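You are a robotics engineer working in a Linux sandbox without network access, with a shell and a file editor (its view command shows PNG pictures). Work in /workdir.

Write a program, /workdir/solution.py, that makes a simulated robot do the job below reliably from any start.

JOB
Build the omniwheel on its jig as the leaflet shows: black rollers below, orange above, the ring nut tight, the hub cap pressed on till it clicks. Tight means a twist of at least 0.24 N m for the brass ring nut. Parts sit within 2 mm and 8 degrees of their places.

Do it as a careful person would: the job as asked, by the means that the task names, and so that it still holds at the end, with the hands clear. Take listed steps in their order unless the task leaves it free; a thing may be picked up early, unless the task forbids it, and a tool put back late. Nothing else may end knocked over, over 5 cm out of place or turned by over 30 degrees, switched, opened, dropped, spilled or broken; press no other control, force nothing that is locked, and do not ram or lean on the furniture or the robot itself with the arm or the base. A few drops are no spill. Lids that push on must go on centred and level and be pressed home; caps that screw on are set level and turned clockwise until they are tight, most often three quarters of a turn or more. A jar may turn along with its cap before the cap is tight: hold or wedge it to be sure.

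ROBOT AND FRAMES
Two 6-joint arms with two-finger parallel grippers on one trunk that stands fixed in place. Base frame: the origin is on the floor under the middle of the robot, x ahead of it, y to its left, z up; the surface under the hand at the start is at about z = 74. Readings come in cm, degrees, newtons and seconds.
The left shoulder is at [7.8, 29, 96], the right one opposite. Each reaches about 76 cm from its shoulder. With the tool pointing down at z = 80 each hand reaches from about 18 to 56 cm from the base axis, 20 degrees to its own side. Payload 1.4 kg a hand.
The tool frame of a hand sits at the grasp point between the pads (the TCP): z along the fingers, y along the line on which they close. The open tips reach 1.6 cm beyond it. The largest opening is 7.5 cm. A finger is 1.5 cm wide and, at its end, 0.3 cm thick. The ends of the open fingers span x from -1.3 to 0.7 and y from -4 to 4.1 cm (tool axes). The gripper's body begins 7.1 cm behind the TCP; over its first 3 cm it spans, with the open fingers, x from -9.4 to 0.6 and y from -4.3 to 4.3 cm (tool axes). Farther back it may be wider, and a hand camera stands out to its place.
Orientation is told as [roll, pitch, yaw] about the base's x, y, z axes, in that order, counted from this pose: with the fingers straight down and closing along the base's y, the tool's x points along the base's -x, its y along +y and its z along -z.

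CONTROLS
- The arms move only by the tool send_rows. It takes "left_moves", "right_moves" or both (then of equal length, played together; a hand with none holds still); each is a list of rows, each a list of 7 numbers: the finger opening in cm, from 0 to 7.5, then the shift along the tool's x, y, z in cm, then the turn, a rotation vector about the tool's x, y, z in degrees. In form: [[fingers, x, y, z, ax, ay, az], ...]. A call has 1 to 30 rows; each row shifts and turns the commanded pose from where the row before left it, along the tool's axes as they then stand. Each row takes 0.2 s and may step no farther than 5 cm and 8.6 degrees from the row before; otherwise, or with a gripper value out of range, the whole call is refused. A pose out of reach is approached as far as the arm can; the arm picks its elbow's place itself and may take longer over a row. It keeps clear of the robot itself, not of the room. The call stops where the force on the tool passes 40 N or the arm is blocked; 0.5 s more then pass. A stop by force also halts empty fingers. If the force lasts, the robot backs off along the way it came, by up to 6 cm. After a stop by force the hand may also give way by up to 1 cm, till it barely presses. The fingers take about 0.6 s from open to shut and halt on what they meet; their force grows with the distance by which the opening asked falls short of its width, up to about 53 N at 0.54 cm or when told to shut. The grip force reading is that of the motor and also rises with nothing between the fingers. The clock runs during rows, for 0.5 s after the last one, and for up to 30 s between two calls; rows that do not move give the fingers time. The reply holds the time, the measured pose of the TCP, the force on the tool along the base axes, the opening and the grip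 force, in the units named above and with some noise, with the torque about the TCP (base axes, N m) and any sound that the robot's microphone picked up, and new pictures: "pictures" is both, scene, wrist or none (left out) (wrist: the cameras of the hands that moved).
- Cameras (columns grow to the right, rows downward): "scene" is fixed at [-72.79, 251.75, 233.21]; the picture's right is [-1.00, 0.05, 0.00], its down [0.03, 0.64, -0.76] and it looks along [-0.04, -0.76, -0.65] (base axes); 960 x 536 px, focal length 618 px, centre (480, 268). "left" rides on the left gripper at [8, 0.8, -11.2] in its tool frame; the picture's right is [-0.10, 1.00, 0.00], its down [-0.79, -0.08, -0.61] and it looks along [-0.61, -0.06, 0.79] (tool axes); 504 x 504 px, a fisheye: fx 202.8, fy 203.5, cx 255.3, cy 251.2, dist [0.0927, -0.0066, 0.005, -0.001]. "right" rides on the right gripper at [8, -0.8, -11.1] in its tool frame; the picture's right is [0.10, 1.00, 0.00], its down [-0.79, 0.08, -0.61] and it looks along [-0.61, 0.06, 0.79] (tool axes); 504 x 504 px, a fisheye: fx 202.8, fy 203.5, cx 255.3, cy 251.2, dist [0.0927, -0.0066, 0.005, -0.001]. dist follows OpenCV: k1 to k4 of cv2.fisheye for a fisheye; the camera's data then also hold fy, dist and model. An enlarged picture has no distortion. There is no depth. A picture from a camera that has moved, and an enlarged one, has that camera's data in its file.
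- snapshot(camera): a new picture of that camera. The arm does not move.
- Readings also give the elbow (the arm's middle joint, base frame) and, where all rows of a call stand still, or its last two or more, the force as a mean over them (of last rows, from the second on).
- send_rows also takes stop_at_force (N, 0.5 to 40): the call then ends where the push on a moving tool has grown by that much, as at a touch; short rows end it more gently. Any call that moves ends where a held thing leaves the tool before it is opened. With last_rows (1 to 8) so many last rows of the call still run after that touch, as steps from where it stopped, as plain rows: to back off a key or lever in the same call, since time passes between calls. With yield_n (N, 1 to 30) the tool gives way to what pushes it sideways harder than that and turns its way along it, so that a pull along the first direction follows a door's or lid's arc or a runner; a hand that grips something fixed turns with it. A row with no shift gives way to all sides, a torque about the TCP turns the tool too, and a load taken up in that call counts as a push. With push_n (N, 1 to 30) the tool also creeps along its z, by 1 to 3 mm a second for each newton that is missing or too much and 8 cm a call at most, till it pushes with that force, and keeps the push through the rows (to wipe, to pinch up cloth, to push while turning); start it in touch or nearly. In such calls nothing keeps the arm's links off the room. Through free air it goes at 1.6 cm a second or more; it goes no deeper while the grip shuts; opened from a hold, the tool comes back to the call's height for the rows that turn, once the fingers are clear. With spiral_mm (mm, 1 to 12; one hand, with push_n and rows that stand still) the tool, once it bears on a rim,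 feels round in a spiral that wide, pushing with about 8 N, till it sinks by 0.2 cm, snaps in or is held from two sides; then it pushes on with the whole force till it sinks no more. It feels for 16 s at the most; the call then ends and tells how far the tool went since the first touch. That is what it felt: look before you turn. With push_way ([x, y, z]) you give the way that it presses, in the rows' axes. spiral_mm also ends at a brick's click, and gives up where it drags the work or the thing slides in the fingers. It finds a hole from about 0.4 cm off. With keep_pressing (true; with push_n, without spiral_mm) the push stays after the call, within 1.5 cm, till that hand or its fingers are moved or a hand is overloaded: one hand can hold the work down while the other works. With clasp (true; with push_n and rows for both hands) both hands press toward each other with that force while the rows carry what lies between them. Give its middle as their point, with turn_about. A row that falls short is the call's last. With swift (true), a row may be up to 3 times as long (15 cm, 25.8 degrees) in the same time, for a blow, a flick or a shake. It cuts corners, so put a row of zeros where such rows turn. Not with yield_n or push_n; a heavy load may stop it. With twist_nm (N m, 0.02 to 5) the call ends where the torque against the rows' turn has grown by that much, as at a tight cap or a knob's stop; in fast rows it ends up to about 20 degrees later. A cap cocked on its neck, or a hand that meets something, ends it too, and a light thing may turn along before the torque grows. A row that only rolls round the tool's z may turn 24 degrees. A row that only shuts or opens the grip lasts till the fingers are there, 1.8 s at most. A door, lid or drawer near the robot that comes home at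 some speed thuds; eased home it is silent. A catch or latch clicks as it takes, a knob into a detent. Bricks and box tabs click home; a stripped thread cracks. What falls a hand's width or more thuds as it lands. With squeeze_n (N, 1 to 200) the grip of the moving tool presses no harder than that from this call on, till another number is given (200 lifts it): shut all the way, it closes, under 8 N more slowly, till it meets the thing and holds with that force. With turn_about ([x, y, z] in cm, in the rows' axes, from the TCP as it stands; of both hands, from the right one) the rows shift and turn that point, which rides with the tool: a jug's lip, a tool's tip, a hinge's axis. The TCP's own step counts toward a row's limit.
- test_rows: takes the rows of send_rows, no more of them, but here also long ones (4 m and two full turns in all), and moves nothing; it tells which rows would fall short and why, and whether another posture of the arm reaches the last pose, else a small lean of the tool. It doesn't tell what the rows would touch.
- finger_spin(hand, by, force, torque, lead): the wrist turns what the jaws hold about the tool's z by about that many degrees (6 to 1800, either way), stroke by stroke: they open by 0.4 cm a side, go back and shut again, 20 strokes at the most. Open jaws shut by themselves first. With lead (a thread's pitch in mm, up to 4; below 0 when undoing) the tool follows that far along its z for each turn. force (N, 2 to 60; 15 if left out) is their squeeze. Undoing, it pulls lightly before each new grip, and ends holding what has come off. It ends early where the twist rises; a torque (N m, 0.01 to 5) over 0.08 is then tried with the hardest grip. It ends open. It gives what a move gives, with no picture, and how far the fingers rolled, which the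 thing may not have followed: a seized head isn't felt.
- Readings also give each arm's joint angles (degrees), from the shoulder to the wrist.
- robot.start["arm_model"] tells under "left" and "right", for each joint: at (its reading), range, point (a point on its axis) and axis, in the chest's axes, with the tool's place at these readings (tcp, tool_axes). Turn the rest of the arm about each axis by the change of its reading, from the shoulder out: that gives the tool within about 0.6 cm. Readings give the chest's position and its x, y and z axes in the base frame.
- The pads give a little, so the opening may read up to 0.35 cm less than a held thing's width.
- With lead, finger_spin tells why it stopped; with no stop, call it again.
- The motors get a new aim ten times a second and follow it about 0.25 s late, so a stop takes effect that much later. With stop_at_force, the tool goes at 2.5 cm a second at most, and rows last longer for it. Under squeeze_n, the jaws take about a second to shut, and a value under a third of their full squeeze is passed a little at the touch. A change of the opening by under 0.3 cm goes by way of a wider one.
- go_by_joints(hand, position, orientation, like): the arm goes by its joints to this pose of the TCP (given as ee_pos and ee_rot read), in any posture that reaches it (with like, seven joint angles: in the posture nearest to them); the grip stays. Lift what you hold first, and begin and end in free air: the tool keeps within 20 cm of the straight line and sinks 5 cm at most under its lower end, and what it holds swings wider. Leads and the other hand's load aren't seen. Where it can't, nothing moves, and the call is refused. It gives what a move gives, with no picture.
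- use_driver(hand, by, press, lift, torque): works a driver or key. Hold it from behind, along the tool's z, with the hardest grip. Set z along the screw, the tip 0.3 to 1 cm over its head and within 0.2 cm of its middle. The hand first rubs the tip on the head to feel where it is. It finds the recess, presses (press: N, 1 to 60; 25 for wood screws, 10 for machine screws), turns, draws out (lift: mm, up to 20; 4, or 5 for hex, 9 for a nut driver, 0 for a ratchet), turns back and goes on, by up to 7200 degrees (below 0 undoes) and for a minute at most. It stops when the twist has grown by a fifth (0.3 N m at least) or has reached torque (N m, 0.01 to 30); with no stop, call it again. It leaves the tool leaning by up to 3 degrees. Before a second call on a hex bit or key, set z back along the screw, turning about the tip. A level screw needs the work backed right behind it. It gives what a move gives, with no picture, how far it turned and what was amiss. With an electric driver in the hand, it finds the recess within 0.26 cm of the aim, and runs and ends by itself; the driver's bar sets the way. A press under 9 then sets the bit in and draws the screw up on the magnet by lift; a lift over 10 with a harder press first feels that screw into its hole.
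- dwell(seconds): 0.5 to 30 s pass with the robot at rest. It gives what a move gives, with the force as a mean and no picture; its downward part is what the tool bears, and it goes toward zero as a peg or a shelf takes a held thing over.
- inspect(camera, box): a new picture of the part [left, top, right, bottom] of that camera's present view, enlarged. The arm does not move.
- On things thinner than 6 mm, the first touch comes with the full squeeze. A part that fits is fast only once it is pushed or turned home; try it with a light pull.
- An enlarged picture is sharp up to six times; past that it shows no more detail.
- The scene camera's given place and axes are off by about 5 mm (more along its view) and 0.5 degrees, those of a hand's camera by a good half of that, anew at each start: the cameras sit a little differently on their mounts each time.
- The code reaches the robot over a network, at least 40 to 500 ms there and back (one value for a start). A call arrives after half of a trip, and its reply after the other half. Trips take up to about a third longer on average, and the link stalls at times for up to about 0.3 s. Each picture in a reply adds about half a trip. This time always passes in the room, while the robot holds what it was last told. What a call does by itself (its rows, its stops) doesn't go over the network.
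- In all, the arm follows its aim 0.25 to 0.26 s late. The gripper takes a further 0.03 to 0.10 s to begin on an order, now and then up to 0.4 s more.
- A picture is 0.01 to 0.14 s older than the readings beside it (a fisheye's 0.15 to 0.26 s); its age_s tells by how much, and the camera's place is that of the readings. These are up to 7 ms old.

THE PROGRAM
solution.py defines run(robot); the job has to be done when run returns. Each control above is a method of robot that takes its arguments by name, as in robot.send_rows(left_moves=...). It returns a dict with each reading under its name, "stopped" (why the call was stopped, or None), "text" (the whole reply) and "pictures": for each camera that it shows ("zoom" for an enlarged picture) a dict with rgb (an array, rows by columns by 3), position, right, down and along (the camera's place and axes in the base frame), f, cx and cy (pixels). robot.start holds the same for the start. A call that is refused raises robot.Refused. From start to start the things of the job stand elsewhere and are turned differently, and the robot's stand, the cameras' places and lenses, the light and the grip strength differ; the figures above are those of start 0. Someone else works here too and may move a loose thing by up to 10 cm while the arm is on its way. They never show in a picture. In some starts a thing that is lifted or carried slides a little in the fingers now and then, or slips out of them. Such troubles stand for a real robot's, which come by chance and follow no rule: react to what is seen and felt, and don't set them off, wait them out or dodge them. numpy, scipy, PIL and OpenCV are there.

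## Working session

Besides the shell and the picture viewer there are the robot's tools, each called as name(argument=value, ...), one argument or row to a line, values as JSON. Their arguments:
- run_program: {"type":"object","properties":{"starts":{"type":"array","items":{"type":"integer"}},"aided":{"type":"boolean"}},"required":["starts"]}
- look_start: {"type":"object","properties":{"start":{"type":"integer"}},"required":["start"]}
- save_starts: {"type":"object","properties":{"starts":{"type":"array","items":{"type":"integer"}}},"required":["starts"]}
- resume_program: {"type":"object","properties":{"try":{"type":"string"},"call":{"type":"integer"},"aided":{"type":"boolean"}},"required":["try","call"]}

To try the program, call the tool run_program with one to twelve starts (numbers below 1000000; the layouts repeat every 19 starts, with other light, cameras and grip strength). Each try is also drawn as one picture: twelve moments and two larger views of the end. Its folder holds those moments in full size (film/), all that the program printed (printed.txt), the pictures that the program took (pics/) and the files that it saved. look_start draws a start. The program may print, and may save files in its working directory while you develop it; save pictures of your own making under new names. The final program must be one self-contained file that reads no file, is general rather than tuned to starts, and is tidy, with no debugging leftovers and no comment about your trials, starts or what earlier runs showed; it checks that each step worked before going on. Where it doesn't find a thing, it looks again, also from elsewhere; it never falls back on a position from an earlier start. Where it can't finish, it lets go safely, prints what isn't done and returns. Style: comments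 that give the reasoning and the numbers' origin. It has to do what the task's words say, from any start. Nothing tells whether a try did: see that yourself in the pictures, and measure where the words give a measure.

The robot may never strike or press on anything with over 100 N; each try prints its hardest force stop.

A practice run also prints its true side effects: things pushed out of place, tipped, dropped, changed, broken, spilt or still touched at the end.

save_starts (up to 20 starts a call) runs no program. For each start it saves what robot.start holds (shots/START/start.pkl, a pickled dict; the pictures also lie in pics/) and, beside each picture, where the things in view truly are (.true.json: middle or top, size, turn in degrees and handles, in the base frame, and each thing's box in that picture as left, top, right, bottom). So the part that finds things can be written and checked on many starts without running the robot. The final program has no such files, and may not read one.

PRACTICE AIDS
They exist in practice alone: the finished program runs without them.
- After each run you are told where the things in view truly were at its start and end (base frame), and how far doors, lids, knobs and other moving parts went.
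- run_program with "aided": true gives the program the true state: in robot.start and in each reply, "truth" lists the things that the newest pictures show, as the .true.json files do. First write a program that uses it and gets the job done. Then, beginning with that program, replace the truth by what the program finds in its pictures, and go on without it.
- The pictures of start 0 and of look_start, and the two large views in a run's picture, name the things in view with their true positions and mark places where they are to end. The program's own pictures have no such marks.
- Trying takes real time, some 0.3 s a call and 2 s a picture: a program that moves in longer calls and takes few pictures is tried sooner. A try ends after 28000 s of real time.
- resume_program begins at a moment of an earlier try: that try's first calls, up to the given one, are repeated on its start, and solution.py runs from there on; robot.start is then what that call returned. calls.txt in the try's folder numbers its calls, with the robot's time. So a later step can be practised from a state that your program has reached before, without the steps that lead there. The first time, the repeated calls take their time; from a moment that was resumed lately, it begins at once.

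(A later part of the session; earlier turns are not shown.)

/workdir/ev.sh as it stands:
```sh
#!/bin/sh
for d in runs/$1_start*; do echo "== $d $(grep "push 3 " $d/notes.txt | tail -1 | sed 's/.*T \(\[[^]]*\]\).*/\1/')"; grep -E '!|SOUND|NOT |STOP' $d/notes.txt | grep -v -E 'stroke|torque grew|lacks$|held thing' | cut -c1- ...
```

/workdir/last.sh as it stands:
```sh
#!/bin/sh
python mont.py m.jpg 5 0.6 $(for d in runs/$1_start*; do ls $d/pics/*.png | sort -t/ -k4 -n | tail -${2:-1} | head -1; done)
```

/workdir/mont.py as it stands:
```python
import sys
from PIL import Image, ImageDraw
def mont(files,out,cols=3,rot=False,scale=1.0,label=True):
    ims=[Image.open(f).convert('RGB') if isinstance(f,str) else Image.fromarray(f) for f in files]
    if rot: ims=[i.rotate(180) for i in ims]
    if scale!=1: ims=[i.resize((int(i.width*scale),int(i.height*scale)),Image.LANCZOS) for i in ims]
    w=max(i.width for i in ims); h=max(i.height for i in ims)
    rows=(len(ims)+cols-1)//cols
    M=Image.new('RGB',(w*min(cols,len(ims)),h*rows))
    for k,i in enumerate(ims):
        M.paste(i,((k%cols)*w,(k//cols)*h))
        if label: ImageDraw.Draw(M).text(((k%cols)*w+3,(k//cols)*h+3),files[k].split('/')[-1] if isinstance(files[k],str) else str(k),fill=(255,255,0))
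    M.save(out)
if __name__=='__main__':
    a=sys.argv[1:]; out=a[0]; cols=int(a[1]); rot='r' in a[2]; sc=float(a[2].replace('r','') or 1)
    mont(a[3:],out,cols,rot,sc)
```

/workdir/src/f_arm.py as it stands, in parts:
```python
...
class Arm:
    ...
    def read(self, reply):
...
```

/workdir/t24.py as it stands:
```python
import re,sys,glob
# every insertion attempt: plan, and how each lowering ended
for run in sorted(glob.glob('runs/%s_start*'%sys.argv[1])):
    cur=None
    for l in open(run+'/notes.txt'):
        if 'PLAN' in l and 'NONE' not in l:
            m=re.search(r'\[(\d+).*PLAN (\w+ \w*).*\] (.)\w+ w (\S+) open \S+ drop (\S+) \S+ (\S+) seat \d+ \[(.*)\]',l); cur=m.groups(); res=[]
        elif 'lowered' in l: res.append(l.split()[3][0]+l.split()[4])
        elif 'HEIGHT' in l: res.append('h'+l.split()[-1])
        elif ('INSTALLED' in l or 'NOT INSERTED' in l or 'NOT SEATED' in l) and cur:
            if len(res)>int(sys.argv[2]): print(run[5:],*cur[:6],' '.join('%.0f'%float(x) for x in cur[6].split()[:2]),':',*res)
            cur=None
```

run_program(
  starts=[170,168,169,164,175,158,159,160,161,162,163,166],
)

```text
start 170: the program ran to its end; ended at 1295 s after 707 calls; force stops 0; side effects: none; picture: runs/047_start170/film.png
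truly, at the start (base frame, cm): wheel hub middle [59.3, -19.1, 78.2], turned 114.0 degrees; grey lower disc middle [72.6, 29.8, 74.6], turned -130.0 degrees; white middle disc middle [67.2, 13.3, 75.1], turned -70.0 degrees; blue top disc middle [64.6, -8.0, 75.3], turned 85.0 degrees; black barrel roller middle [48.3, 24.0, 75.4], turned 82.0 degrees; black barrel roller middle [37.9, -1.4, 75.0], turned -159.0 degrees; black barrel roller middle [53.0, 7.7, 75.0], turned 47.0 degrees; black barrel roller middle [29.9, 3.9, 75.0], turned -45.0 degrees; black barrel roller middle [56.6, 2.4, 75.0], turned -142.0 degrees; black barrel roller middle [38.8, 13.0, 75.0], turned -78.0 degrees; orange barrel roller middle [46.8, -9.7, 75.0], turned 155.0 degrees; orange barrel roller middle [35.3, -9.4, 75.0], turned 82.0 degrees; orange barrel roller middle [70.3, -16.8, 75.0], turned -49.0 degrees; orange barrel roller middle [39.8, 4.9, 75.0], turned -69.0 degrees; orange barrel roller middle [39.6, -31.8, 75.0], turned -48.0 degrees; brass ring nut middle [57.2, -30.6, 74.4], turned -114.0 degrees
truly, at the end (base frame, cm): wheel hub middle [48.0, 0.0, 80.6], turned 148.0 degrees; grey lower disc middle [48.0, 0.0, 77.7], turned 148.0 degrees; white middle disc middle [48.0, 0.0, 79.5], turned -92.0 degrees; blue top disc middle [48.0, 0.0, 81.8], turned 88.0 degrees; black barrel roller middle [47.8, -4.0, 78.2], turned 177.0 degrees; black barrel roller middle [51.5, 1.9, 78.2], turned -62.0 degrees; black barrel roller middle [44.7, 2.2, 78.2], turned -122.0 degrees; black barrel roller middle [44.5, -1.9, 78.2], turned -63.0 degrees; orange barrel roller middle [52.0, -0.1, 80.4], turned -92.0 degrees; orange barrel roller middle [46.1, 3.5, 80.4], turned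 -152.0 degrees; orange barrel roller middle [45.9, -3.4, 80.4], turned -32.0 degrees; orange barrel roller middle [50.1, 3.4, 80.4], turned -33.0 degrees; orange barrel roller middle [44.1, 0.1, 80.4], turned -92.0 degrees; orange barrel roller middle [49.9, -3.5, 80.4], turned 28.0 degrees; brass ring nut middle [48.0, 0.0, 83.5], turned -106.0 degrees; red hub cap middle [48.0, 0.0, 84.9], turned 25.0 degrees
The omniwheel is built: all parts sit, the ring nut is tight and the hub cap is on.

start 168: the program ran to its end; ended at 1451 s after 853 calls; force stops 0; side effects: none; picture: runs/047_start168/film.png
truly, at the start (base frame, cm): wheel hub middle [47.1, -7.4, 78.2], turned 74.0 degrees; grey lower disc middle [62.4, 27.6, 74.6], turned 155.0 degrees; white middle disc middle [65.2, 12.9, 75.1], turned -23.0 degrees; blue top disc middle [65.3, -10.2, 75.3], turned 84.0 degrees; black barrel roller middle [55.2, 9.5, 75.0], turned -40.0 degrees; black barrel roller middle [32.6, 2.8, 75.0], turned 25.0 degrees; black barrel roller middle [42.8, 9.8, 75.0], turned -62.0 degrees; black barrel roller middle [36.9, 15.5, 75.0], turned -48.0 degrees; black barrel roller middle [30.9, 23.4, 75.0], turned -125.0 degrees; black barrel roller middle [38.9, 27.3, 75.0], turned -18.0 degrees; orange barrel roller middle [30.1, -9.8, 75.0], turned 108.0 degrees; orange barrel roller middle [65.6, 1.7, 75.0], turned 96.0 degrees; orange barrel roller middle [51.1, -30.9, 75.0], turned -156.0 degrees; orange barrel roller middle [57.3, -12.2, 75.0], turned 94.0 degrees; orange barrel roller middle [43.6, -0.4, 75.8], turned -28.0 degrees; orange barrel roller middle [56.1, -6.6, 75.0], turned 48.0 degrees
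truly, at the end (base frame, cm): wheel hub middle [48.0, 0.0, 80.6], turned 88.0 degrees; grey lower disc middle [48.0, 0.0, 77.7], turned 88.0 degrees; white middle disc middle [48.0, 0.0, 79.5], turned -32.0 degrees; blue top disc middle [48.0, 0.0, 81.8], turned 148.0 degrees; black barrel roller middle [47.8, -4.0, 78.2], turned -2.0 degrees; black barrel roller middle [44.4, -1.8, 78.2], turned -63.0 degrees; black barrel roller middle [44.6, 2.1, 78.2], turned 58.0 degrees; black barrel roller middle [48.2, 4.0, 78.2], turned -2.0 degrees; orange barrel roller middle [45.8, -3.4, 80.4], turned 148.0 degrees; orange barrel roller middle [50.0, 3.4, 80.4], turned 148.0 degrees; orange barrel roller middle [49.9, -3.5, 80.4], turned -152.0 degrees; orange barrel roller middle [46.1, 3.5, 80.4], turned 28.0 degrees; orange barrel roller middle [44.0, 0.2, 80.4], turned -92.0 degrees; orange barrel roller middle [52.0, 0.0, 80.4], turned 89.0 degrees; brass ring nut middle [48.0, 0.0, 83.5], turned -138.0 degrees; red hub cap middle [48.0, 0.0, 84.9], turned 150.0 degrees
The omniwheel is built: all parts sit, the ring nut is tight and the hub cap is on.

start 169: the program ran to its end; ended at 1485 s after 784 calls; force stops 0; side effects: none; picture: runs/047_start169/film.png
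truly, at the start (base frame, cm): wheel hub middle [47.6, 7.6, 78.2], turned 174.0 degrees; grey lower disc middle [71.9, 34.3, 74.6], turned 10.0 degrees; white middle disc middle [63.0, 11.0, 75.1], turned -86.0 degrees; blue top disc middle [62.6, -1.9, 75.3], turned -172.0 degrees; black barrel roller middle [30.0, 11.0, 75.0], turned -109.0 degrees; black barrel roller middle [62.6, 21.5, 75.0], turned 130.0 degrees; black barrel roller middle [61.9, 29.0, 75.0], turned 165.0 degrees; black barrel roller middle [37.6, -5.6, 75.0], turned 138.0 degrees; black barrel roller middle [36.3, 5.6, 75.0], turned 162.0 degrees; black barrel roller middle [45.8, -9.6, 75.0], turned 69.0 degrees; orange barrel roller middle [34.4, 0.0, 75.0], turned -43.0 degrees; orange barrel roller middle [53.2, -8.5, 75.0], turned 80.0 degrees; orange barrel roller middle [29.2, -1.7, 75.0], turned -5.0 degrees; orange barrel roller middle [51.2, -30.7, 75.0], turned -130.0 degrees; orange barrel roller middle [43.4, -2.1, 75.8], turned -97.0 degrees; orange barrel roller middle [39.3, -32.5, 75.0], turned -87.0 degrees
truly, at the end (base frame, cm): wheel hub middle [48.0, 0.0, 80.6], turned 148.0 degrees; grey lower disc middle [48.0, 0.0, 77.7], turned -94.0 degrees; white middle disc middle [48.0, 0.0, 79.5], turned -93.0 degrees; blue top disc middle [48.0, 0.0, 81.8], turned -153.0 degrees; black barrel roller middle [47.7, -4.0, 78.2], turned 176.0 degrees; black barrel roller middle [51.3, -2.3, 78.2], turned 56.0 degrees; black barrel roller middle [51.6, 1.7, 78.2], turned 116.0 degrees; black barrel roller middle [44.7, 2.2, 78.2], turned 56.0 degrees; black barrel roller middle [44.4, -1.7, 78.2], turned 116.0 degrees; orange barrel roller middle [50.2, 3.3, 80.4], turned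 -34.0 degrees; orange barrel roller middle [49.8, -3.6, 80.4], turned 26.0 degrees; orange barrel roller middle [46.3, 3.6, 80.4], turned 26.0 degrees; orange barrel roller middle [52.0, -0.3, 80.4], turned -93.0 degrees; orange barrel roller middle [44.0, 0.3, 80.4], turned -93.0 degrees; orange barrel roller middle [45.8, -3.3, 80.3], turned -34.0 degrees; brass ring nut middle [48.0, 0.0, 83.5], turned -16.0 degrees
The omniwheel is built: all parts sit, the ring nut is tight and the hub cap is on.

start 164: the program ran to its end; ended at 1716 s after 766 calls; force stops 0; side effects: none; picture: runs/047_start164/film.png
truly, at the start (base frame, cm): wheel hub middle [37.5, 15.1, 78.2], turned -14.0 degrees; grey lower disc middle [71.2, 33.6, 74.6], turned 165.0 degrees; white middle disc middle [67.4, 16.8, 75.1], turned -87.0 degrees; blue top disc middle [71.3, -4.0, 75.3], turned 151.0 degrees; black barrel roller middle [45.9, 7.8, 75.0], turned 157.0 degrees; black barrel roller middle [51.7, -4.5, 75.0], turned 39.0 degrees; black barrel roller middle [69.1, 7.4, 75.0], turned -35.0 degrees; black barrel roller middle [43.4, 14.8, 75.0], turned -89.0 degrees; black barrel roller middle [59.5, -3.1, 75.0], turned -162.0 degrees; black barrel roller middle [40.5, 23.1, 75.0], turned 40.0 degrees; orange barrel roller middle [45.5, -0.7, 75.0], turned -54.0 degrees; orange barrel roller middle [65.6, -20.6, 75.0], turned -80.0 degrees; orange barrel roller middle [44.1, -15.3, 75.0], turned -68.0 degrees; orange barrel roller middle [47.9, -32.0, 75.0], turned 12.0 degrees; orange barrel roller middle [56.7, -30.6, 75.0], turned 54.0 degrees; orange barrel roller middle [38.5, -18.8, 75.0], turned -99.0 degrees
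truly, at the end (base frame, cm): grey lower disc middle [53.0, 5.0, 77.7], turned 149.0 degrees; white middle disc middle [53.0, 5.0, 79.5], turned -92.0 degrees; blue top disc middle [53.0, 5.0, 81.8], turned -152.0 degrees; black barrel roller middle [49.5, 3.1, 78.2], turned 119.0 degrees; black barrel roller middle [49.6, 7.0, 78.2], turned 58.0 degrees; black barrel roller middle [56.4, 2.9, 78.2], turned 58.0 degrees; black barrel roller middle [56.5, 6.9, 78.2], turned 118.0 degrees; black barrel roller middle [52.9, 1.0, 78.2], turned -1.0 degrees; orange barrel roller middle [49.0, 5.2, 80.4], turned -92.0 degrees; orange barrel roller middle [57.0, 4.8, 80.4], turned -92.0 degrees; orange barrel roller middle [51.1, 8.5, 80.4], turned 28.0 degrees; orange barrel roller middle [54.8, 1.5, 80.4], turned 28.0 degrees; orange barrel roller middle [55.1, 8.4, 80.4], turned 148.0 degrees; orange barrel roller middle [50.8, 1.7, 80.4], turned 148.0 degrees; brass ring nut middle [53.0, 5.0, 83.5], turned -147.0 degrees; red hub cap middle [53.0, 5.0, 84.9], turned 110.0 degrees
The omniwheel is built: all parts sit, the ring nut is tight and the hub cap is on.

start 175: the program ran to its end; ended at 1369 s after 748 calls; force stops 0; side effects: none; picture: runs/047_start175/film.png
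truly, at the start (base frame, cm): wheel hub middle [63.7, -18.9, 78.2], turned -167.0 degrees; grey lower disc middle [69.9, 31.8, 74.6], turned -137.0 degrees; white middle disc middle [62.9, 14.6, 75.1], turned -83.0 degrees; blue top disc middle [64.3, -4.7, 75.3], turned -98.0 degrees; black barrel roller middle [37.0, 24.1, 75.0], turned 28.0 degrees; black barrel roller middle [56.1, 4.2, 75.0], turned -118.0 degrees; black barrel roller middle [36.8, 7.9, 75.0], turned -77.0 degrees; black barrel roller middle [45.1, 20.0, 75.4], turned -83.0 degrees; black barrel roller middle [39.1, 14.3, 75.0], turned -56.0 degrees; black barrel roller middle [39.3, -1.9, 75.0], turned 83.0 degrees; orange barrel roller middle [33.0, -4.4, 75.0], turned -1.0 degrees; orange barrel roller middle [57.6, -26.7, 75.0], turned 15.0 degrees; orange barrel roller middle [32.0, -22.8, 75.0], turned 126.0 degrees; orange barrel roller middle [44.7, -3.3, 75.8], turned 61.0 degrees; orange barrel roller middle [53.2, -32.0, 75.0], turned -17.0 degrees; orange barrel roller middle [39.9, -8.8, 75.0], turned -31.0 degrees
truly, at the end (base frame, cm): grey lower disc middle [48.0, 0.0, 77.7], turned 147.0 degrees; white middle disc middle [48.0, 0.0, 79.5], turned -94.0 degrees; blue top disc middle [48.0, 0.0, 81.8], turned -94.0 degrees; black barrel roller middle [44.6, 2.1, 78.2], turned -124.0 degrees; black barrel roller middle [44.5, -1.9, 78.2], turned -63.0 degrees; black barrel roller middle [47.8, -4.0, 78.2], turned 177.0 degrees; black barrel roller middle [51.4, -2.2, 78.2], turned 57.0 degrees; orange barrel roller middle [46.2, 3.5, 80.4], turned 26.0 degrees; orange barrel roller middle [49.8, -3.6, 80.4], turned 27.0 degrees; orange barrel roller middle [45.8, -3.4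, 80.4], turned 146.0 degrees; orange barrel roller middle [44.0, 0.2, 80.4], turned 87.0 degrees; orange barrel roller middle [52.0, -0.2, 80.4], turned -94.0 degrees; orange barrel roller middle [50.2, 3.3, 80.4], turned -33.0 degrees; brass ring nut middle [48.0, 0.0, 83.5], turned 159.0 degrees; red hub cap middle [48.0, 0.0, 84.9], turned -165.0 degrees; orange ball middle [49.0, 34.0, 76.5], turned -90.0 degrees
The omniwheel is built: all parts sit, the ring nut is tight and the hub cap is on.

start 158: the program ran to its end; ended at 1451 s after 761 calls; force stops 0; side effects: none; picture: runs/047_start158/film.png
truly, at the start (base frame, cm): wheel hub middle [54.6, -33.9, 78.2], turned 177.0 degrees; grey lower disc middle [67.7, 21.4, 74.6], turned 89.0 degrees; white middle disc middle [64.0, 6.1, 75.1], turned -83.0 degrees; blue top disc middle [59.3, -14.4, 75.3], turned -59.0 degrees; black barrel roller middle [39.6, -9.8, 75.0], turned -122.0 degrees; black barrel roller middle [52.4, -3.5, 75.8], turned 151.0 degrees; black barrel roller middle [69.5, -6.3, 75.0], turned 71.0 degrees; black barrel roller middle [36.4, -0.9, 75.0], turned 144.0 degrees; black barrel roller middle [48.6, -9.8, 75.8], turned -50.0 degrees; black barrel roller middle [27.4, 13.0, 75.0], turned -152.0 degrees; orange barrel roller middle [42.8, 4.9, 75.0], turned -74.0 degrees; orange barrel roller middle [40.1, -15.0, 75.0], turned -17.0 degrees; orange barrel roller middle [61.6, -29.3, 75.0], turned -168.0 degrees; orange barrel roller middle [27.5, 0.4, 75.0], turned 90.0 degrees; orange barrel roller middle [34.7, -23.8, 75.0], turned -149.0 degrees; orange barrel roller middle [58.5, -24.8, 75.0], turned -15.0 degrees
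truly, at the end (base frame, cm): grey lower disc middle [48.0, -5.0, 77.7], turned 27.0 degrees; white middle disc middle [48.0, -5.0, 79.5], turned -92.0 degrees; blue top disc middle [48.0, -5.0, 81.8], turned -32.0 degrees; black barrel roller middle [44.7, -2.8, 78.2], turned -123.0 degrees; black barrel roller middle [51.4, -7.1, 78.2], turned 57.0 degrees; black barrel roller middle [44.5, -6.8, 78.2], turned 117.0 degrees; black barrel roller middle [47.8, -9.0, 78.2], turned -3.0 degrees; orange barrel roller middle [44.1, -4.7, 80.4], turned -92.0 degrees; orange barrel roller middle [45.8, -8.3, 80.4], turned -33.0 degrees; orange barrel roller middle [52.0, -5.2, 80.4], turned -93.0 degrees; orange barrel roller middle [46.2, -1.4, 80.4], turned -153.0 degrees; orange barrel roller middle [49.8, -8.5, 80.4], turned -153.0 degrees; orange barrel roller middle [50.2, -1.6, 80.4], turned -33.0 degrees; brass ring nut middle [48.0, -5.0, 83.5], turned -36.0 degrees; red hub cap middle [48.0, -5.0, 84.9], turned 19.0 degrees; orange ball middle [49.0, 29.0, 76.5], turned -90.0 degrees
The omniwheel is built: all parts sit, the ring nut is tight and the hub cap is on.

start 159: the program ran to its end; ended at 1468 s after 799 calls; force stops 0; side effects: none; picture: runs/047_start159/film.png
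truly, at the start (base frame, cm): wheel hub middle [38.5, 22.1, 78.2], turned 79.0 degrees; grey lower disc middle [74.8, 28.8, 74.6], turned 168.0 degrees; white middle disc middle [61.5, 16.5, 75.1], turned -90.0 degrees; blue top disc middle [65.9, -9.1, 75.3], turned 103.0 degrees; black barrel roller middle [55.9, 25.8, 75.0], turned 136.0 degrees; black barrel roller middle [63.0, 1.3, 75.0], turned -29.0 degrees; black barrel roller middle [36.7, 29.5, 75.0], turned 41.0 degrees; black barrel roller middle [61.5, 27.3, 75.0], turned 161.0 degrees; black barrel roller middle [63.8, 5.9, 75.0], turned 16.0 degrees; black barrel roller middle [41.1, -4.4, 75.0], turned 1.0 degrees; orange barrel roller middle [51.4, -34.7, 75.0], turned 163.0 degrees; orange barrel roller middle [33.7, -8.2, 75.0], turned 161.0 degrees; orange barrel roller middle [53.1, 12.0, 75.0], turned -26.0 degrees; orange barrel roller middle [43.7, 13.0, 75.0], turned -174.0 degrees; orange barrel roller middle [36.8, 9.8, 75.0], turned 136.0 degrees; orange barrel roller middle [56.9, -20.7, 75.0], turned 44.0 degrees
truly, at the end (base frame, cm): grey lower disc middle [48.0, 5.0, 77.7], turned 88.0 degrees; white middle disc middle [48.0, 5.0, 79.5], turned -93.0 degrees; blue top disc middle [48.0, 5.0, 81.8], turned 147.0 degrees; black barrel roller middle [44.5, 3.1, 78.2], turned 118.0 degrees; black barrel roller middle [51.4, 2.9, 78.2], turned 58.0 degrees; black barrel roller middle [51.5, 6.9, 78.2], turned 118.0 degrees; black barrel roller middle [48.1, 9.0, 78.2], turned -2.0 degrees; black barrel roller middle [47.9, 1.0, 78.2], turned -2.0 degrees; orange barrel roller middle [49.7, 1.4, 80.4], turned -153.0 degrees; orange barrel roller middle [45.8, 1.7, 80.4], turned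 147.0 degrees; orange barrel roller middle [52.0, 4.7, 80.4], turned -93.0 degrees; orange barrel roller middle [46.2, 8.6, 80.4], turned -153.0 degrees; orange barrel roller middle [44.0, 5.3, 80.4], turned 87.0 degrees; orange barrel roller middle [50.1, 8.4, 80.4], turned 147.0 degrees; brass ring nut middle [48.0, 5.0, 83.5], turned -163.0 degrees; red hub cap middle [48.0, 5.0, 84.9], turned 117.0 degrees
The omniwheel is built: all parts sit, the ring nut is tight and the hub cap is on.

start 160: the program ran to its end; ended at 1315 s after 738 calls; force stops 0; side effects: none; picture: runs/047_start160/film.png
truly, at the start (base frame, cm): wheel hub middle [57.1, 8.7, 78.2], turned -46.0 degrees; grey lower disc middle [67.4, 36.3, 74.6], turned 2.0 degrees; white middle disc middle [67.5, 13.3, 75.1], turned -102.0 degrees; blue top disc middle [64.2, -2.4, 75.3], turned 145.0 degrees; black barrel roller middle [38.2, 17.9, 75.0], turned -59.0 degrees; black barrel roller middle [41.7, 37.7, 75.0], turned -11.0 degrees; black barrel roller middle [53.8, -4.6, 75.0], turned -29.0 degrees; black barrel roller middle [47.2, 9.6, 75.8], turned 82.0 degrees; black barrel roller middle [31.5, 28.8, 75.0], turned 53.0 degrees; black barrel roller middle [37.8, 3.6, 75.0], turned 95.0 degrees; orange barrel roller middle [43.5, -3.3, 75.0], turned -131.0 degrees; orange barrel roller middle [57.7, -36.9, 75.0], turned -95.0 degrees; orange barrel roller middle [35.3, -5.9, 75.0], turned 18.0 degrees; orange barrel roller middle [33.6, -18.3, 75.0], turned 158.0 degrees; orange barrel roller middle [30.3, 7.5, 75.0], turned 39.0 degrees; orange barrel roller middle [34.8, -24.1, 75.0], turned -83.0 degrees
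truly, at the end (base frame, cm): wheel hub middle [48.0, 5.0, 80.6], turned -92.0 degrees; grey lower disc middle [48.0, 5.0, 77.7], turned -93.0 degrees; white middle disc middle [48.0, 5.0, 79.5], turned -94.0 degrees; blue top disc middle [48.0, 5.0, 81.8], turned 147.0 degrees; black barrel roller middle [47.7, 1.0, 78.2], turned -3.0 degrees; black barrel roller middle [51.3, 2.8, 78.2], turned 57.0 degrees; black barrel roller middle [44.4, 3.2, 78.2], turned 117.0 degrees; black barrel roller middle [44.7, 7.2, 78.2], turned -123.0 degrees; orange barrel roller middle [49.7, 1.4, 80.4], turned -154.0 degrees; orange barrel roller middle [52.0, 4.7, 80.4], turned -94.0 degrees; orange barrel roller middle [45.7, 1.7, 80.4], turned -34.0 degrees; orange barrel roller middle [50.2, 8.3, 80.4], turned 146.0 degrees; orange barrel roller middle [44.0, 5.3, 80.4], turned -94.0 degrees; orange barrel roller middle [46.3, 8.6, 80.4], turned 26.0 degrees; brass ring nut middle [48.0, 5.0, 83.5], turned -162.0 degrees; red hub cap middle [48.0, 5.0, 84.9], turned -91.0 degrees
The omniwheel is built: all parts sit, the ring nut is tight and the hub cap is on.

start 161: the program ran to its end; ended at 1541 s after 722 calls; force stops 0; side effects: none; picture: runs/047_start161/film.png
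truly, at the start (base frame, cm): wheel hub middle [37.7, 11.8, 78.2], turned -112.0 degrees; grey lower disc middle [66.5, 34.3, 74.6], turned 90.0 degrees; white middle disc middle [58.7, 22.6, 75.1], turned 3.0 degrees; blue top disc middle [59.5, 2.8, 75.3], turned -113.0 degrees; black barrel roller middle [68.4, 26.2, 75.0], turned 49.0 degrees; black barrel roller middle [61.8, 13.3, 75.0], turned -73.0 degrees; black barrel roller middle [57.5, 38.0, 75.0], turned -137.0 degrees; black barrel roller middle [69.5, 5.9, 75.0], turned 142.0 degrees; black barrel roller middle [35.2, 3.5, 75.0], turned -157.0 degrees; black barrel roller middle [28.7, 24.5, 75.0], turned 104.0 degrees; orange barrel roller middle [31.9, 13.2, 75.0], turned 81.0 degrees; orange barrel roller middle [51.5, -22.7, 75.0], turned -145.0 degrees; orange barrel roller middle [74.1, -17.4, 75.0], turned 132.0 degrees; orange barrel roller middle [70.6, 17.5, 75.0], turned 79.0 degrees; orange barrel roller middle [62.1, -9.0, 75.0], turned 120.0 degrees; orange barrel roller middle [37.9, -2.7, 75.0], turned -154.0 degrees
truly, at the end (base frame, cm): grey lower disc middle [48.0, 10.0, 77.7], turned 84.0 degrees; white middle disc middle [48.0, 10.0, 79.5], turned -35.0 degrees; blue top disc middle [48.0, 10.0, 81.8], turned -95.0 degrees; black barrel roller middle [51.2, 7.7, 78.2], turned 54.0 degrees; black barrel roller middle [47.6, 6.0, 78.2], turned -6.0 degrees; black barrel roller middle [44.4, 8.3, 78.2], turned 114.0 degrees; black barrel roller middle [51.6, 11.7, 78.2], turned 115.0 degrees; black barrel roller middle [48.4, 13.9, 78.2], turned 175.0 degrees; black barrel roller middle [44.8, 12.3, 78.2], turned -126.0 degrees; orange barrel roller middle [46.3, 13.6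, 80.4], turned -155.0 degrees; orange barrel roller middle [45.7, 6.7, 80.4], turned 145.0 degrees; orange barrel roller middle [52.0, 9.6, 80.4], turned -95.0 degrees; orange barrel roller middle [49.6, 6.3, 80.4], turned 25.0 degrees; orange barrel roller middle [50.2, 13.3, 80.4], turned 145.0 degrees; orange barrel roller middle [44.0, 10.4, 80.4], turned 85.0 degrees; brass ring nut middle [48.0, 10.0, 83.5], turned -57.0 degrees
The omniwheel is built: all parts sit, the ring nut is tight and the hub cap is on.

start 162: the program ran to its end; ended at 1472 s after 775 calls; force stops 0; side effects: none; picture: runs/047_start162/film.png
truly, at the start (base frame, cm): wheel hub middle [55.7, -22.5, 78.2], turned 12.0 degrees; grey lower disc middle [60.3, 22.2, 74.6], turned -75.0 degrees; white middle disc middle [28.6, 3.2, 75.1], turned 77.0 degrees; blue top disc middle [66.8, -0.4, 75.3], turned -118.0 degrees; black barrel roller middle [37.1, 19.4, 75.0], turned 61.0 degrees; black barrel roller middle [71.2, 21.6, 75.0], turned -32.0 degrees; black barrel roller middle [36.5, 24.7, 75.0], turned 99.0 degrees; black barrel roller middle [41.1, 31.2, 75.0], turned 32.0 degrees; black barrel roller middle [59.6, 5.6, 75.0], turned 106.0 degrees; black barrel roller middle [71.5, 33.9, 75.0], turned 158.0 degrees; orange barrel roller middle [38.2, 6.8, 75.0], turned -65.0 degrees; orange barrel roller middle [31.1, -11.2, 75.0], turned -62.0 degrees; orange barrel roller middle [59.8, -16.9, 75.0], turned 70.0 degrees; orange barrel roller middle [60.0, 10.0, 75.0], turned -85.0 degrees; orange barrel roller middle [36.2, 12.7, 75.0], turned 91.0 degrees; orange barrel roller middle [58.7, -11.9, 75.0], turned -26.0 degrees
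truly, at the end (base frame, cm): wheel hub middle [48.0, 10.0, 80.6], turned 88.0 degrees; grey lower disc middle [48.0, 10.0, 77.7], turned -94.0 degrees; white middle disc middle [48.0, 10.0, 79.5], turned 85.0 degrees; blue top disc middle [48.0, 10.0, 81.8], turned -95.0 degrees; black barrel roller middle [47.7, 6.0, 78.2], turned -5.0 degrees; black barrel roller middle [51.6, 11.7, 78.2], turned -64.0 degrees; black barrel roller middle [44.7, 12.2, 78.2], turned -124.0 degrees; black barrel roller middle [48.4, 13.9, 78.2], turned -4.0 degrees; black barrel roller middle [44.4, 8.3, 78.2], turned 115.0 degrees; black barrel roller middle [51.3, 7.7, 78.2], turned -124.0 degrees; orange barrel roller middle [44.0, 10.4, 80.4], turned -95.0 degrees; orange barrel roller middle [45.7, 6.8, 80.4], turned 145.0 degrees; orange barrel roller middle [49.7, 6.4, 80.4], turned 25.0 degrees; orange barrel roller middle [52.0, 9.6, 80.4], turned -95.0 degrees; orange barrel roller middle [46.3, 13.6, 80.4], turned -155.0 degrees; orange barrel roller middle [50.2, 13.2, 80.4], turned -35.0 degrees
The omniwheel is built: all parts sit, the ring nut is tight and the hub cap is on.

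start 163: the program ran to its end; ended at 1585 s after 703 calls; force stops 0; side effects: none; picture: runs/047_start163/film.png
truly, at the start (base frame, cm): wheel hub middle [39.2, 18.3, 78.2], turned 170.0 degrees; grey lower disc middle [64.6, 34.4, 74.6], turned -86.0 degrees; white middle disc middle [60.3, 19.3, 75.1], turned -86.0 degrees; blue top disc middle [58.7, -3.7, 75.3], turned -179.0 degrees; black barrel roller middle [55.7, 37.8, 75.0], turned -110.0 degrees; black barrel roller middle [70.1, 11.4, 75.0], turned -47.0 degrees; black barrel roller middle [47.0, 14.0, 75.8], turned 28.0 degrees; black barrel roller middle [39.0, 41.5, 75.0], turned 88.0 degrees; black barrel roller middle [56.0, 31.2, 75.0], turned -139.0 degrees; black barrel roller middle [64.5, 9.0, 75.0], turned -100.0 degrees; orange barrel roller middle [37.7, -10.6, 75.0], turned 159.0 degrees; orange barrel roller middle [62.0, -27.8, 75.0], turned 173.0 degrees; orange barrel roller middle [55.4, -21.9, 75.0], turned 102.0 degrees; orange barrel roller middle [58.3, 8.9, 75.0], turned -133.0 degrees; orange barrel roller middle [60.1, -12.9, 75.0], turned -90.0 degrees; brass ring nut middle [49.9, -25.1, 74.4], turned 95.0 degrees
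truly, at the end (base frame, cm): grey lower disc middle [48.0, 10.0, 77.7], turned -94.0 degrees; white middle disc middle [48.0, 10.0, 79.5], turned -94.0 degrees; blue top disc middle [48.0, 10.0, 81.8], turned -154.0 degrees; black barrel roller middle [51.3, 7.8, 78.2], turned 56.0 degrees; black barrel roller middle [47.7, 6.0, 78.2], turned -4.0 degrees; black barrel roller middle [44.7, 12.3, 78.2], turned 56.0 degrees; black barrel roller middle [48.2, 14.0, 78.2], turned 176.0 degrees; black barrel roller middle [44.4, 8.2, 78.2], turned -64.0 degrees; orange barrel roller middle [52.0, 9.7, 80.4], turned 86.0 degrees; orange barrel roller middle [44.0, 10.3, 80.4], turned -94.0 degrees; orange barrel roller middle [49.8, 6.4, 80.4], turned -154.0 degrees; orange barrel roller middle [45.7, 6.7, 80.4], turned -34.0 degrees; orange barrel roller middle [46.3, 13.6, 80.4], turned -154.0 degrees; orange barrel roller middle [50.2, 13.3, 80.4], turned -34.0 degrees; brass ring nut middle [48.0, 10.0, 83.5], turned 101.0 degrees; red hub cap middle [48.0, 10.0, 84.9], turned 109.0 degrees
The omniwheel is built: all parts sit, the ring nut is tight and the hub cap is on.

start 166: the program ran to its end; ended at 1215 s after 687 calls; force stops 0; side effects: none; picture: runs/047_start166/film.png
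truly, at the start (base frame, cm): wheel hub middle [62.7, -23.7, 78.2], turned -18.0 degrees; grey lower disc middle [65.0, 39.6, 74.6], turned 107.0 degrees; white middle disc middle [65.3, 14.1, 75.1], turned -76.0 degrees; blue top disc middle [63.1, -1.8, 75.3], turned -28.0 degrees; black barrel roller middle [47.6, 39.7, 75.0], turned -43.0 degrees; black barrel roller middle [45.1, 31.9, 75.4], turned -73.0 degrees; black barrel roller middle [39.0, 10.8, 75.0], turned 172.0 degrees; black barrel roller middle [55.2, 18.9, 75.0], turned -138.0 degrees; black barrel roller middle [39.3, 19.8, 75.0], turned -55.0 degrees; black barrel roller middle [33.2, 18.0, 75.0], turned -140.0 degrees; orange barrel roller middle [53.2, 2.6, 75.0], turned -14.0 degrees; orange barrel roller middle [34.1, -18.6, 75.0], turned 49.0 degrees; orange barrel roller middle [57.3, -12.1, 75.0], turned -85.0 degrees; orange barrel roller middle [32.9, 11.2, 75.0], turned -115.0 degrees; orange barrel roller middle [33.2, -10.5, 75.0], turned -17.0 degrees; orange barrel roller middle [53.0, -22.4, 75.0], turned 160.0 degrees
truly, at the end (base frame, cm): wheel hub middle [48.0, 10.0, 80.6], turned 28.0 degrees; grey lower disc middle [48.0, 10.0, 77.7], turned 89.0 degrees; white middle disc middle [48.0, 10.0, 79.5], turned -92.0 degrees; blue top disc middle [48.0, 10.0, 81.8], turned -32.0 degrees; black barrel roller middle [47.9, 6.0, 78.2], turned 179.0 degrees; black barrel roller middle [48.0, 14.0, 78.2], turned 179.0 degrees; black barrel roller middle [51.5, 11.9, 78.2], turned -61.0 degrees; black barrel roller middle [44.5, 8.0, 78.2], turned -61.0 degrees; black barrel roller middle [44.6, 12.0, 78.2], turned -121.0 degrees; orange barrel roller middle [52.0, 9.9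, 80.4], turned -91.0 degrees; orange barrel roller middle [49.8, 6.5, 80.4], turned 28.0 degrees; orange barrel roller middle [50.0, 13.4, 80.4], turned -32.0 degrees; orange barrel roller middle [44.0, 10.1, 80.4], turned -91.0 degrees; orange barrel roller middle [45.9, 6.6, 80.4], turned -32.0 degrees; orange barrel roller middle [46.0, 13.5, 80.4], turned -152.0 degrees; brass ring nut middle [48.0, 10.0, 83.5], turned -91.0 degrees
The omniwheel is built: all parts sit, the ring nut is tight and the hub cap is on.
```

```bash
cd /workdir && cat > t11.py <<'E'
import glob,re,sys,numpy as np
for d in sys.argv[1:]:
  for d in sorted(glob.glob('runs/'+d+'*')):
    N=open(d+'/notes.txt').read(); N=N[N.index('!stroke'):N.rindex('INSTALLED ring nut')]
    tips=re.findall(r'TIPS(-BAD)? (\S+)',N); nuts=re.findall(r'NUT (\S+)',N)
    print(d[5:],'tips',' '.join(('!' if b else '')+t for b,t in tips),'| nut',nuts[-3:], 'sits', re.findall(r'sits ring nut.*\[(.*)\]',N)[-1].split()[2])
    for part in N.split('STOPPED')[1:]:
        part=part[:part.index('fingers')]
        m=re.findall(r'push 1.5 F .*? T \[(.*?)\] yaw (\S+) lag \[(.*?)\] z \S+ gap (\S+)',part)
        y0=float(m[0][1])
        print('    ',part[12:19],' '.join('%.0f:%d'%((y0-float(y)+180)%360-180,100*float(t.split()[2])) for t,y,l,g in m),m[0][3],m[-1][3])
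E
python t11.py 047; ./ev.sh 047; ./last.sh 047
```

```text
047_start158 tips 1.17 1.23 1.23 1.19 1.01 0.86 0.96 0.72 0.74 0.72 0.42 0.45 | nut ['0.19', '0.15', '0.01'] sits -0.05
     row 6 ( 0:-2 1:3 2:15 4:18 6:33 7:27 9:40 11:33 13:35 15:36 17:40 18:47 20:49 22:53 24:60 3.17 3.14
047_start159 tips 1.27 1.17 1.14 1.05 0.78 1.04 0.87 0.73 0.67 0.56 0.5 0.53 | nut ['0.19', '0.11', '0.03'] sits -0.04
     row 4 ( 0:2 1:17 2:21 4:27 6:23 8:40 9:32 11:34 13:55 3.2 3.19
047_start160 tips 0.91 1.32 1.14 0.74 1.12 0.72 0.68 0.52 0.47 0.54 0.3 0.25 | nut ['0.16', '0.07', '-0.01'] sits -0.03
     row 3 ( 0:6 1:25 2:23 4:31 5:31 7:43 10:39 12:28 13:31 15:41 17:49 19:42 20:55 3.21 3.12
047_start161 tips 1.47 1.23 1.11 1.17 1.09 0.89 0.79 0.86 0.69 0.69 0.44 0.42 | nut ['0.22', '0.13', '0.06'] sits -0.04
     row 7 ( 0:3 2:7 3:20 4:25 6:40 8:33 10:35 11:33 13:40 15:52 17:45 18:55 3.13 3.13
047_start162 tips 1.42 1.34 1.21 1.06 1.1 0.82 0.79 0.87 0.65 0.55 0.51 0.51 | nut ['0.19', '0.1', '-0.0'] sits -0.05
     row 3 ( 0:0 1:5 2:23 4:24 5:27 7:27 9:32 11:37 13:43 15:47 16:47 18:53 20:56 3.17 3.12
047_start163 tips 1.28 1.23 1.36 1.11 1.04 0.92 0.79 0.71 0.69 0.54 0.46 0.43 | nut ['0.19', '0.1', '0.02'] sits -0.04
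     row 3 ( 0:-3 1:7 2:18 4:36 6:27 8:28 10:44 12:40 13:38 15:52 17:56 3.17 3.12
047_start164 tips 1.5 1.42 1.4 1.02 1.26 1.31 0.9 0.76 0.98 0.94 0.67 0.75 0.62 0.49 0.37 0.41 0.44 | nut ['0.17', '0.12', '0.01'] sits -0.04
     row 20  0:-2 1:6 3:20 4:20 6:25 8:36 10:39 12:42 13:40 15:43 17:43 19:62 3.24 3.24
047_start166 tips 1.43 1.37 1.07 0.97 0.98 0.89 0.87 0.74 0.75 0.64 0.51 | nut ['0.28', '0.18', '0.1'] sits -0.03
     row 10  0:-8 1:15 2:26 4:42 5:35 7:34 9:42 11:56 3.26 3.26
047_start168 tips 1.41 1.25 1.3 1.05 0.92 1.15 0.91 1.1 0.95 0.74 0.64 0.78 0.72 0.59 0.55 0.51 0.53 | nut ['0.09', '0.02', '-0.03'] sits -0.03
     row 7 ( 0:5 2:21 3:27 5:37 7:30 9:39 11:42 13:49 15:43 16:56 3.14 3.13
047_start169 tips 1.14 1.35 1.36 0.9 1.17 0.98 0.77 0.88 !1.39 0.99 0.69 0.46 0.72 0.65 0.52 0.58 0.49 | nut ['0.15', '0.07', '-0.0'] sits -0.04
== runs/047_start158 
[130 210] !nopick;[283 478] !lineup none;[285 481] !lineup none;[285 481] !NOT INSERTED;[753 1436] SOUND heard snap;
== runs/047_start159 
[259 430] !lineup none;[261 433] !lineup none;[261 433] !NOT INSERTED;[791 1453] SOUND heard snap;
== runs/047_start160 
[507 832] !NOT INSERTED;[730 1298] SOUND heard snap;
== runs/047_start161 
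[714 1525] SOUND heard snap;
== runs/047_start162 
[475 831] !doubt orange roller 0 0.16 0.53 [ 0.19 0.08 0.86 -0.1 -16.24 ;[475 831] !right_wheel;[482 842] !doubt orange roller 0 0.15 0.53 [ 0.21 0.08 0.86 0.1 -16.01 ;[482 842] NOT SEATED orange roller;[740 1409] !nopick;[767 1456] SOUND heard snap;
== runs/047_start163 
[695 1566] SOUND heard snap;
== runs/047_start164 
[758 1696] SOUND heard snap;
== runs/047_start166 
[679 1200] SOUND heard snap;
== runs/047_start168 
[127 173] !lineup none;[325 502] !lineup none;[327 505] !lineup none;[327 505] !NOT INSERTED;[344 539] !nopick;[356 564] !nopick;[375 593] !lineup none;[845 1436] SOUND heard snap;
== runs/047_start169 
[519 924] !lineup none;[527 938] !NOT INSERTED;[776 1469] SOUND heard snap;
== runs/047_start170 
[286 467] !lineup none;[699 1279] SOUND heard snap;
== runs/047_start175 
[120 175] !nopick;[740 1354] SOUND heard snap;
047_start159 456 orange roller r 2.0 0.34 p-0/r30 -2 -3 : T0.42 hinf F0.88 F1.0 T0.42 h0.42
047_start162 539 blue disc r 3.5 0.0 p48/r0 0 0 : F1.12 F1.11 F1.12 F1.19 F1.19 T0.1 h0.0
047_start168 237 black roller r 2.0 0.26 p16/r36 0 -4 : F0.83 F0.88 F0.95 T0.25 h0.25
047_start169 206 black roller r 2.0 0.22 p7/r-42 -4 -2 : F0.84 F0.84 F0.84 T0.39 h0.39Traceback (most recent call last):
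  File "/workdir/t11.py", line 10, in <module>
    y0=float(m[0][1])
             ~^^^
IndexError: list index out of range
```

View /workdir/m.jpg

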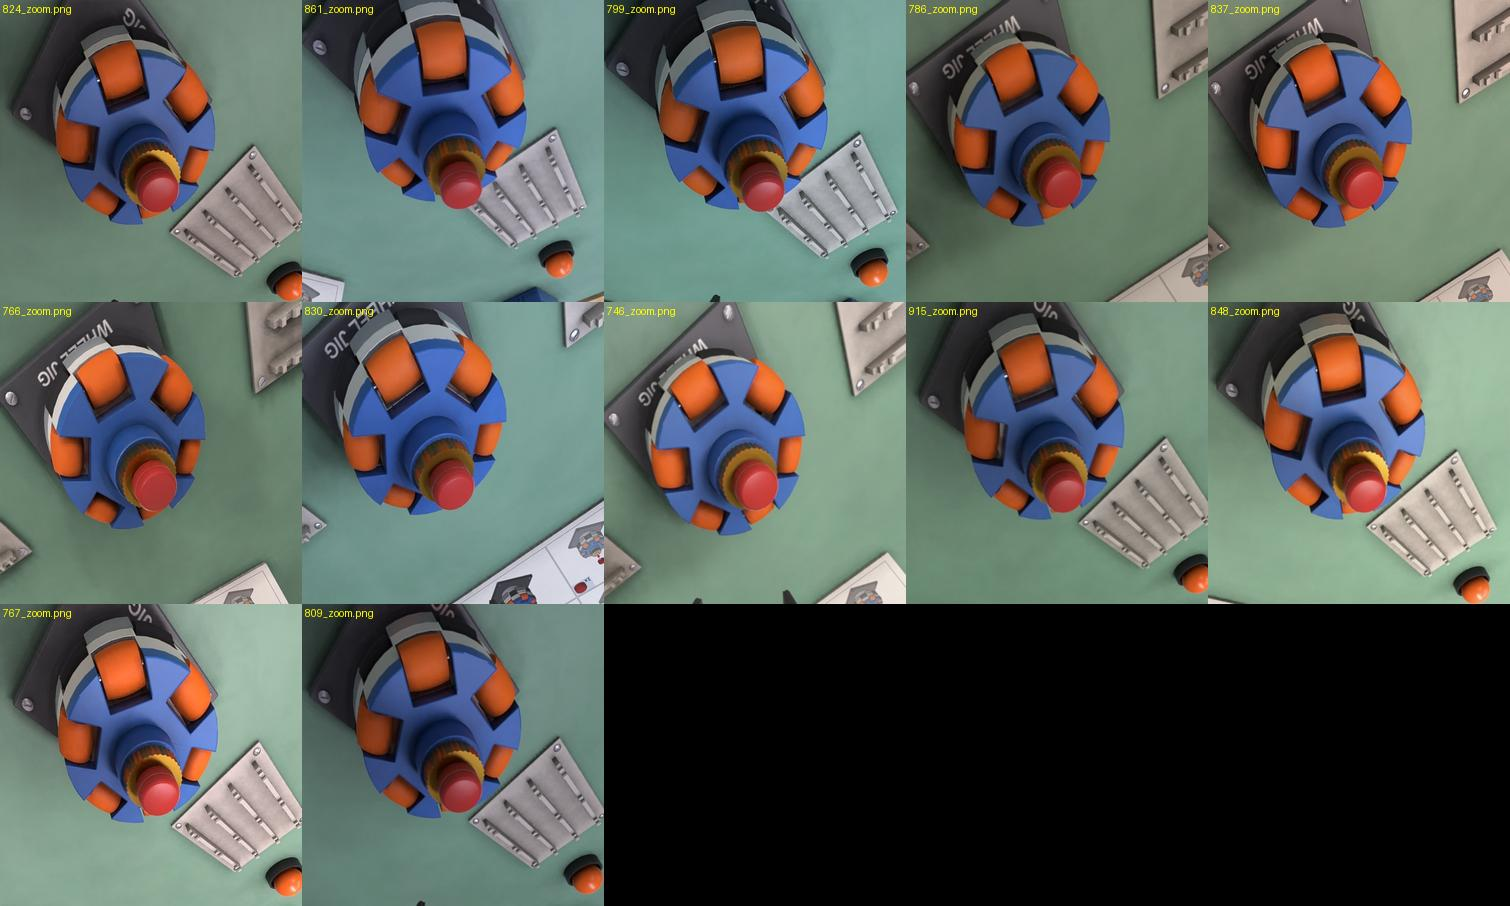

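```bash
cd /workdir && sed -i 's/        y0=float(m\[0\]\[1\])/        if not m: print("    ??",part[:200]); continue\n        y0=float(m[0][1])/' t11.py && python t11.py 047_start169 047_start17; grep -B6 -A12 "TIPS-BAD" runs/047_start169/notes.txt | cut -c1-200
```

```text
047_start169 tips 1.14 1.35 1.36 0.9 1.17 0.98 0.77 0.88 !1.39 0.99 0.69 0.46 0.72 0.65 0.52 0.58 0.49 | nut ['0.15', '0.07', '-0.0'] sits -0.04
    ??  stopped in row 2 (right hand): the held thing left the tool; the commanded pose is now the measured one
[681 1277]    
     row 25  0:-7 1:17 3:32 5:20 7:27 9:37 11:28 12:34 14:38 16:41 18:51 19:52 21:56 3.25 3.25
047_start170 tips 1.33 1.14 1.3 1.12 1.19 1.18 0.58 0.83 0.82 0.65 0.52 0.73 0.53 0.54 0.45 0.33 | nut ['0.12', '0.08', '0.02'] sits -0.05
     row 5 ( 0:1 1:31 3:34 5:52 6:48 8:54 10:54 12:46 15:39 17:36 19:38 20:68 3.23 3.13
047_start175 tips 1.51 !1.7 1.15 0.98 0.96 1.08 0.94 0.69 0.8 0.77 !0.23 0.53 0.61 0.68 0.7 0.52 0.49 0.49 | nut ['0.1', '0.04', '-0.02'] sits -0.05
     row 5 ( 0:0 2:37 4:40 5:31 7:38 9:33 11:37 13:43 14:47 16:55 3.15 3.15
[677 1269] NUT 0.38 0.64 0.32
[678 1272]     glide [-0.07 -0.14 -0.2 ] err [-0.1   0.07 -0.1 ] rot 0.22 F [5.9 4.2 0.5] Tz 0.03
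[679 1273]     glide [ 0.1  -0.07  0.1 ] err [-0.12 -0.02 -0.09] rot 0.32 F [-7.9 -4.8 -0.8] Tz -0.03
[680 1275]     glide [0.12 0.02 0.09] err [-0.07  0.01  0.06] rot 0.2 F [1.  0.4 0.3] Tz -0.01
[681 1277]    STOPPED stopped in row 2 (right hand): the held thing left the tool; the commanded pose is now the measured one
[681 1277]    fingers 0 -> 1.76 0.0
[681 1277]   TIPS-BAD 1.39 1.76
[682 1278]    fingers 4.66 -> 4.65 0.0
[685 1280]   work True sup [0.56 0.56 0.53 0.54 0.55] off [ 0.02  0.07  0.22 -0.15 -0.1   0.32]
[685 1280] NUT 0.37 0.63 0.14
[686 1283]     glide [-0.16  0.25 -0.2 ] err [-0.15 -0.05 -0.42] rot 0.57 F [-4.6 -3.9 -0.3] Tz 0.01
[687 1285]     glide [0.15 0.05 0.42] err [-0.06 -0.06 -0.05] rot 0.21 F [-8.3 -5.1 -2.4] Tz 0.06
[688 1287]    fingers 0 -> 3.18 14.2
[688 1287]   TIPS 0.99 3.18
[689 1292]     push 1.5 F [2.  1.9 0.8] T [ 0.03 -0.06  0.09] yaw 49.32 lag [ 0.2   0.24  0.73  0.97 -0.8   0.11] z 86.0 gap 3.18
[691 1294]    fingers 4.66 -> 4.68 0.1
[693 1299]   work True sup [0.54 0.56 0.55 0.56 0.52] off [-0.02 -0.05  0.1  -0.2  -0.14 -0.14]
[693 1299] NUT 0.31 0.64 0.12
[694 1303]     glide [-0.02 -0.13 -0.38] err [-0.1  -0.03 -0.09] rot 0.28 F [-1.5 -1.1 -0.5] Tz 0.02
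```

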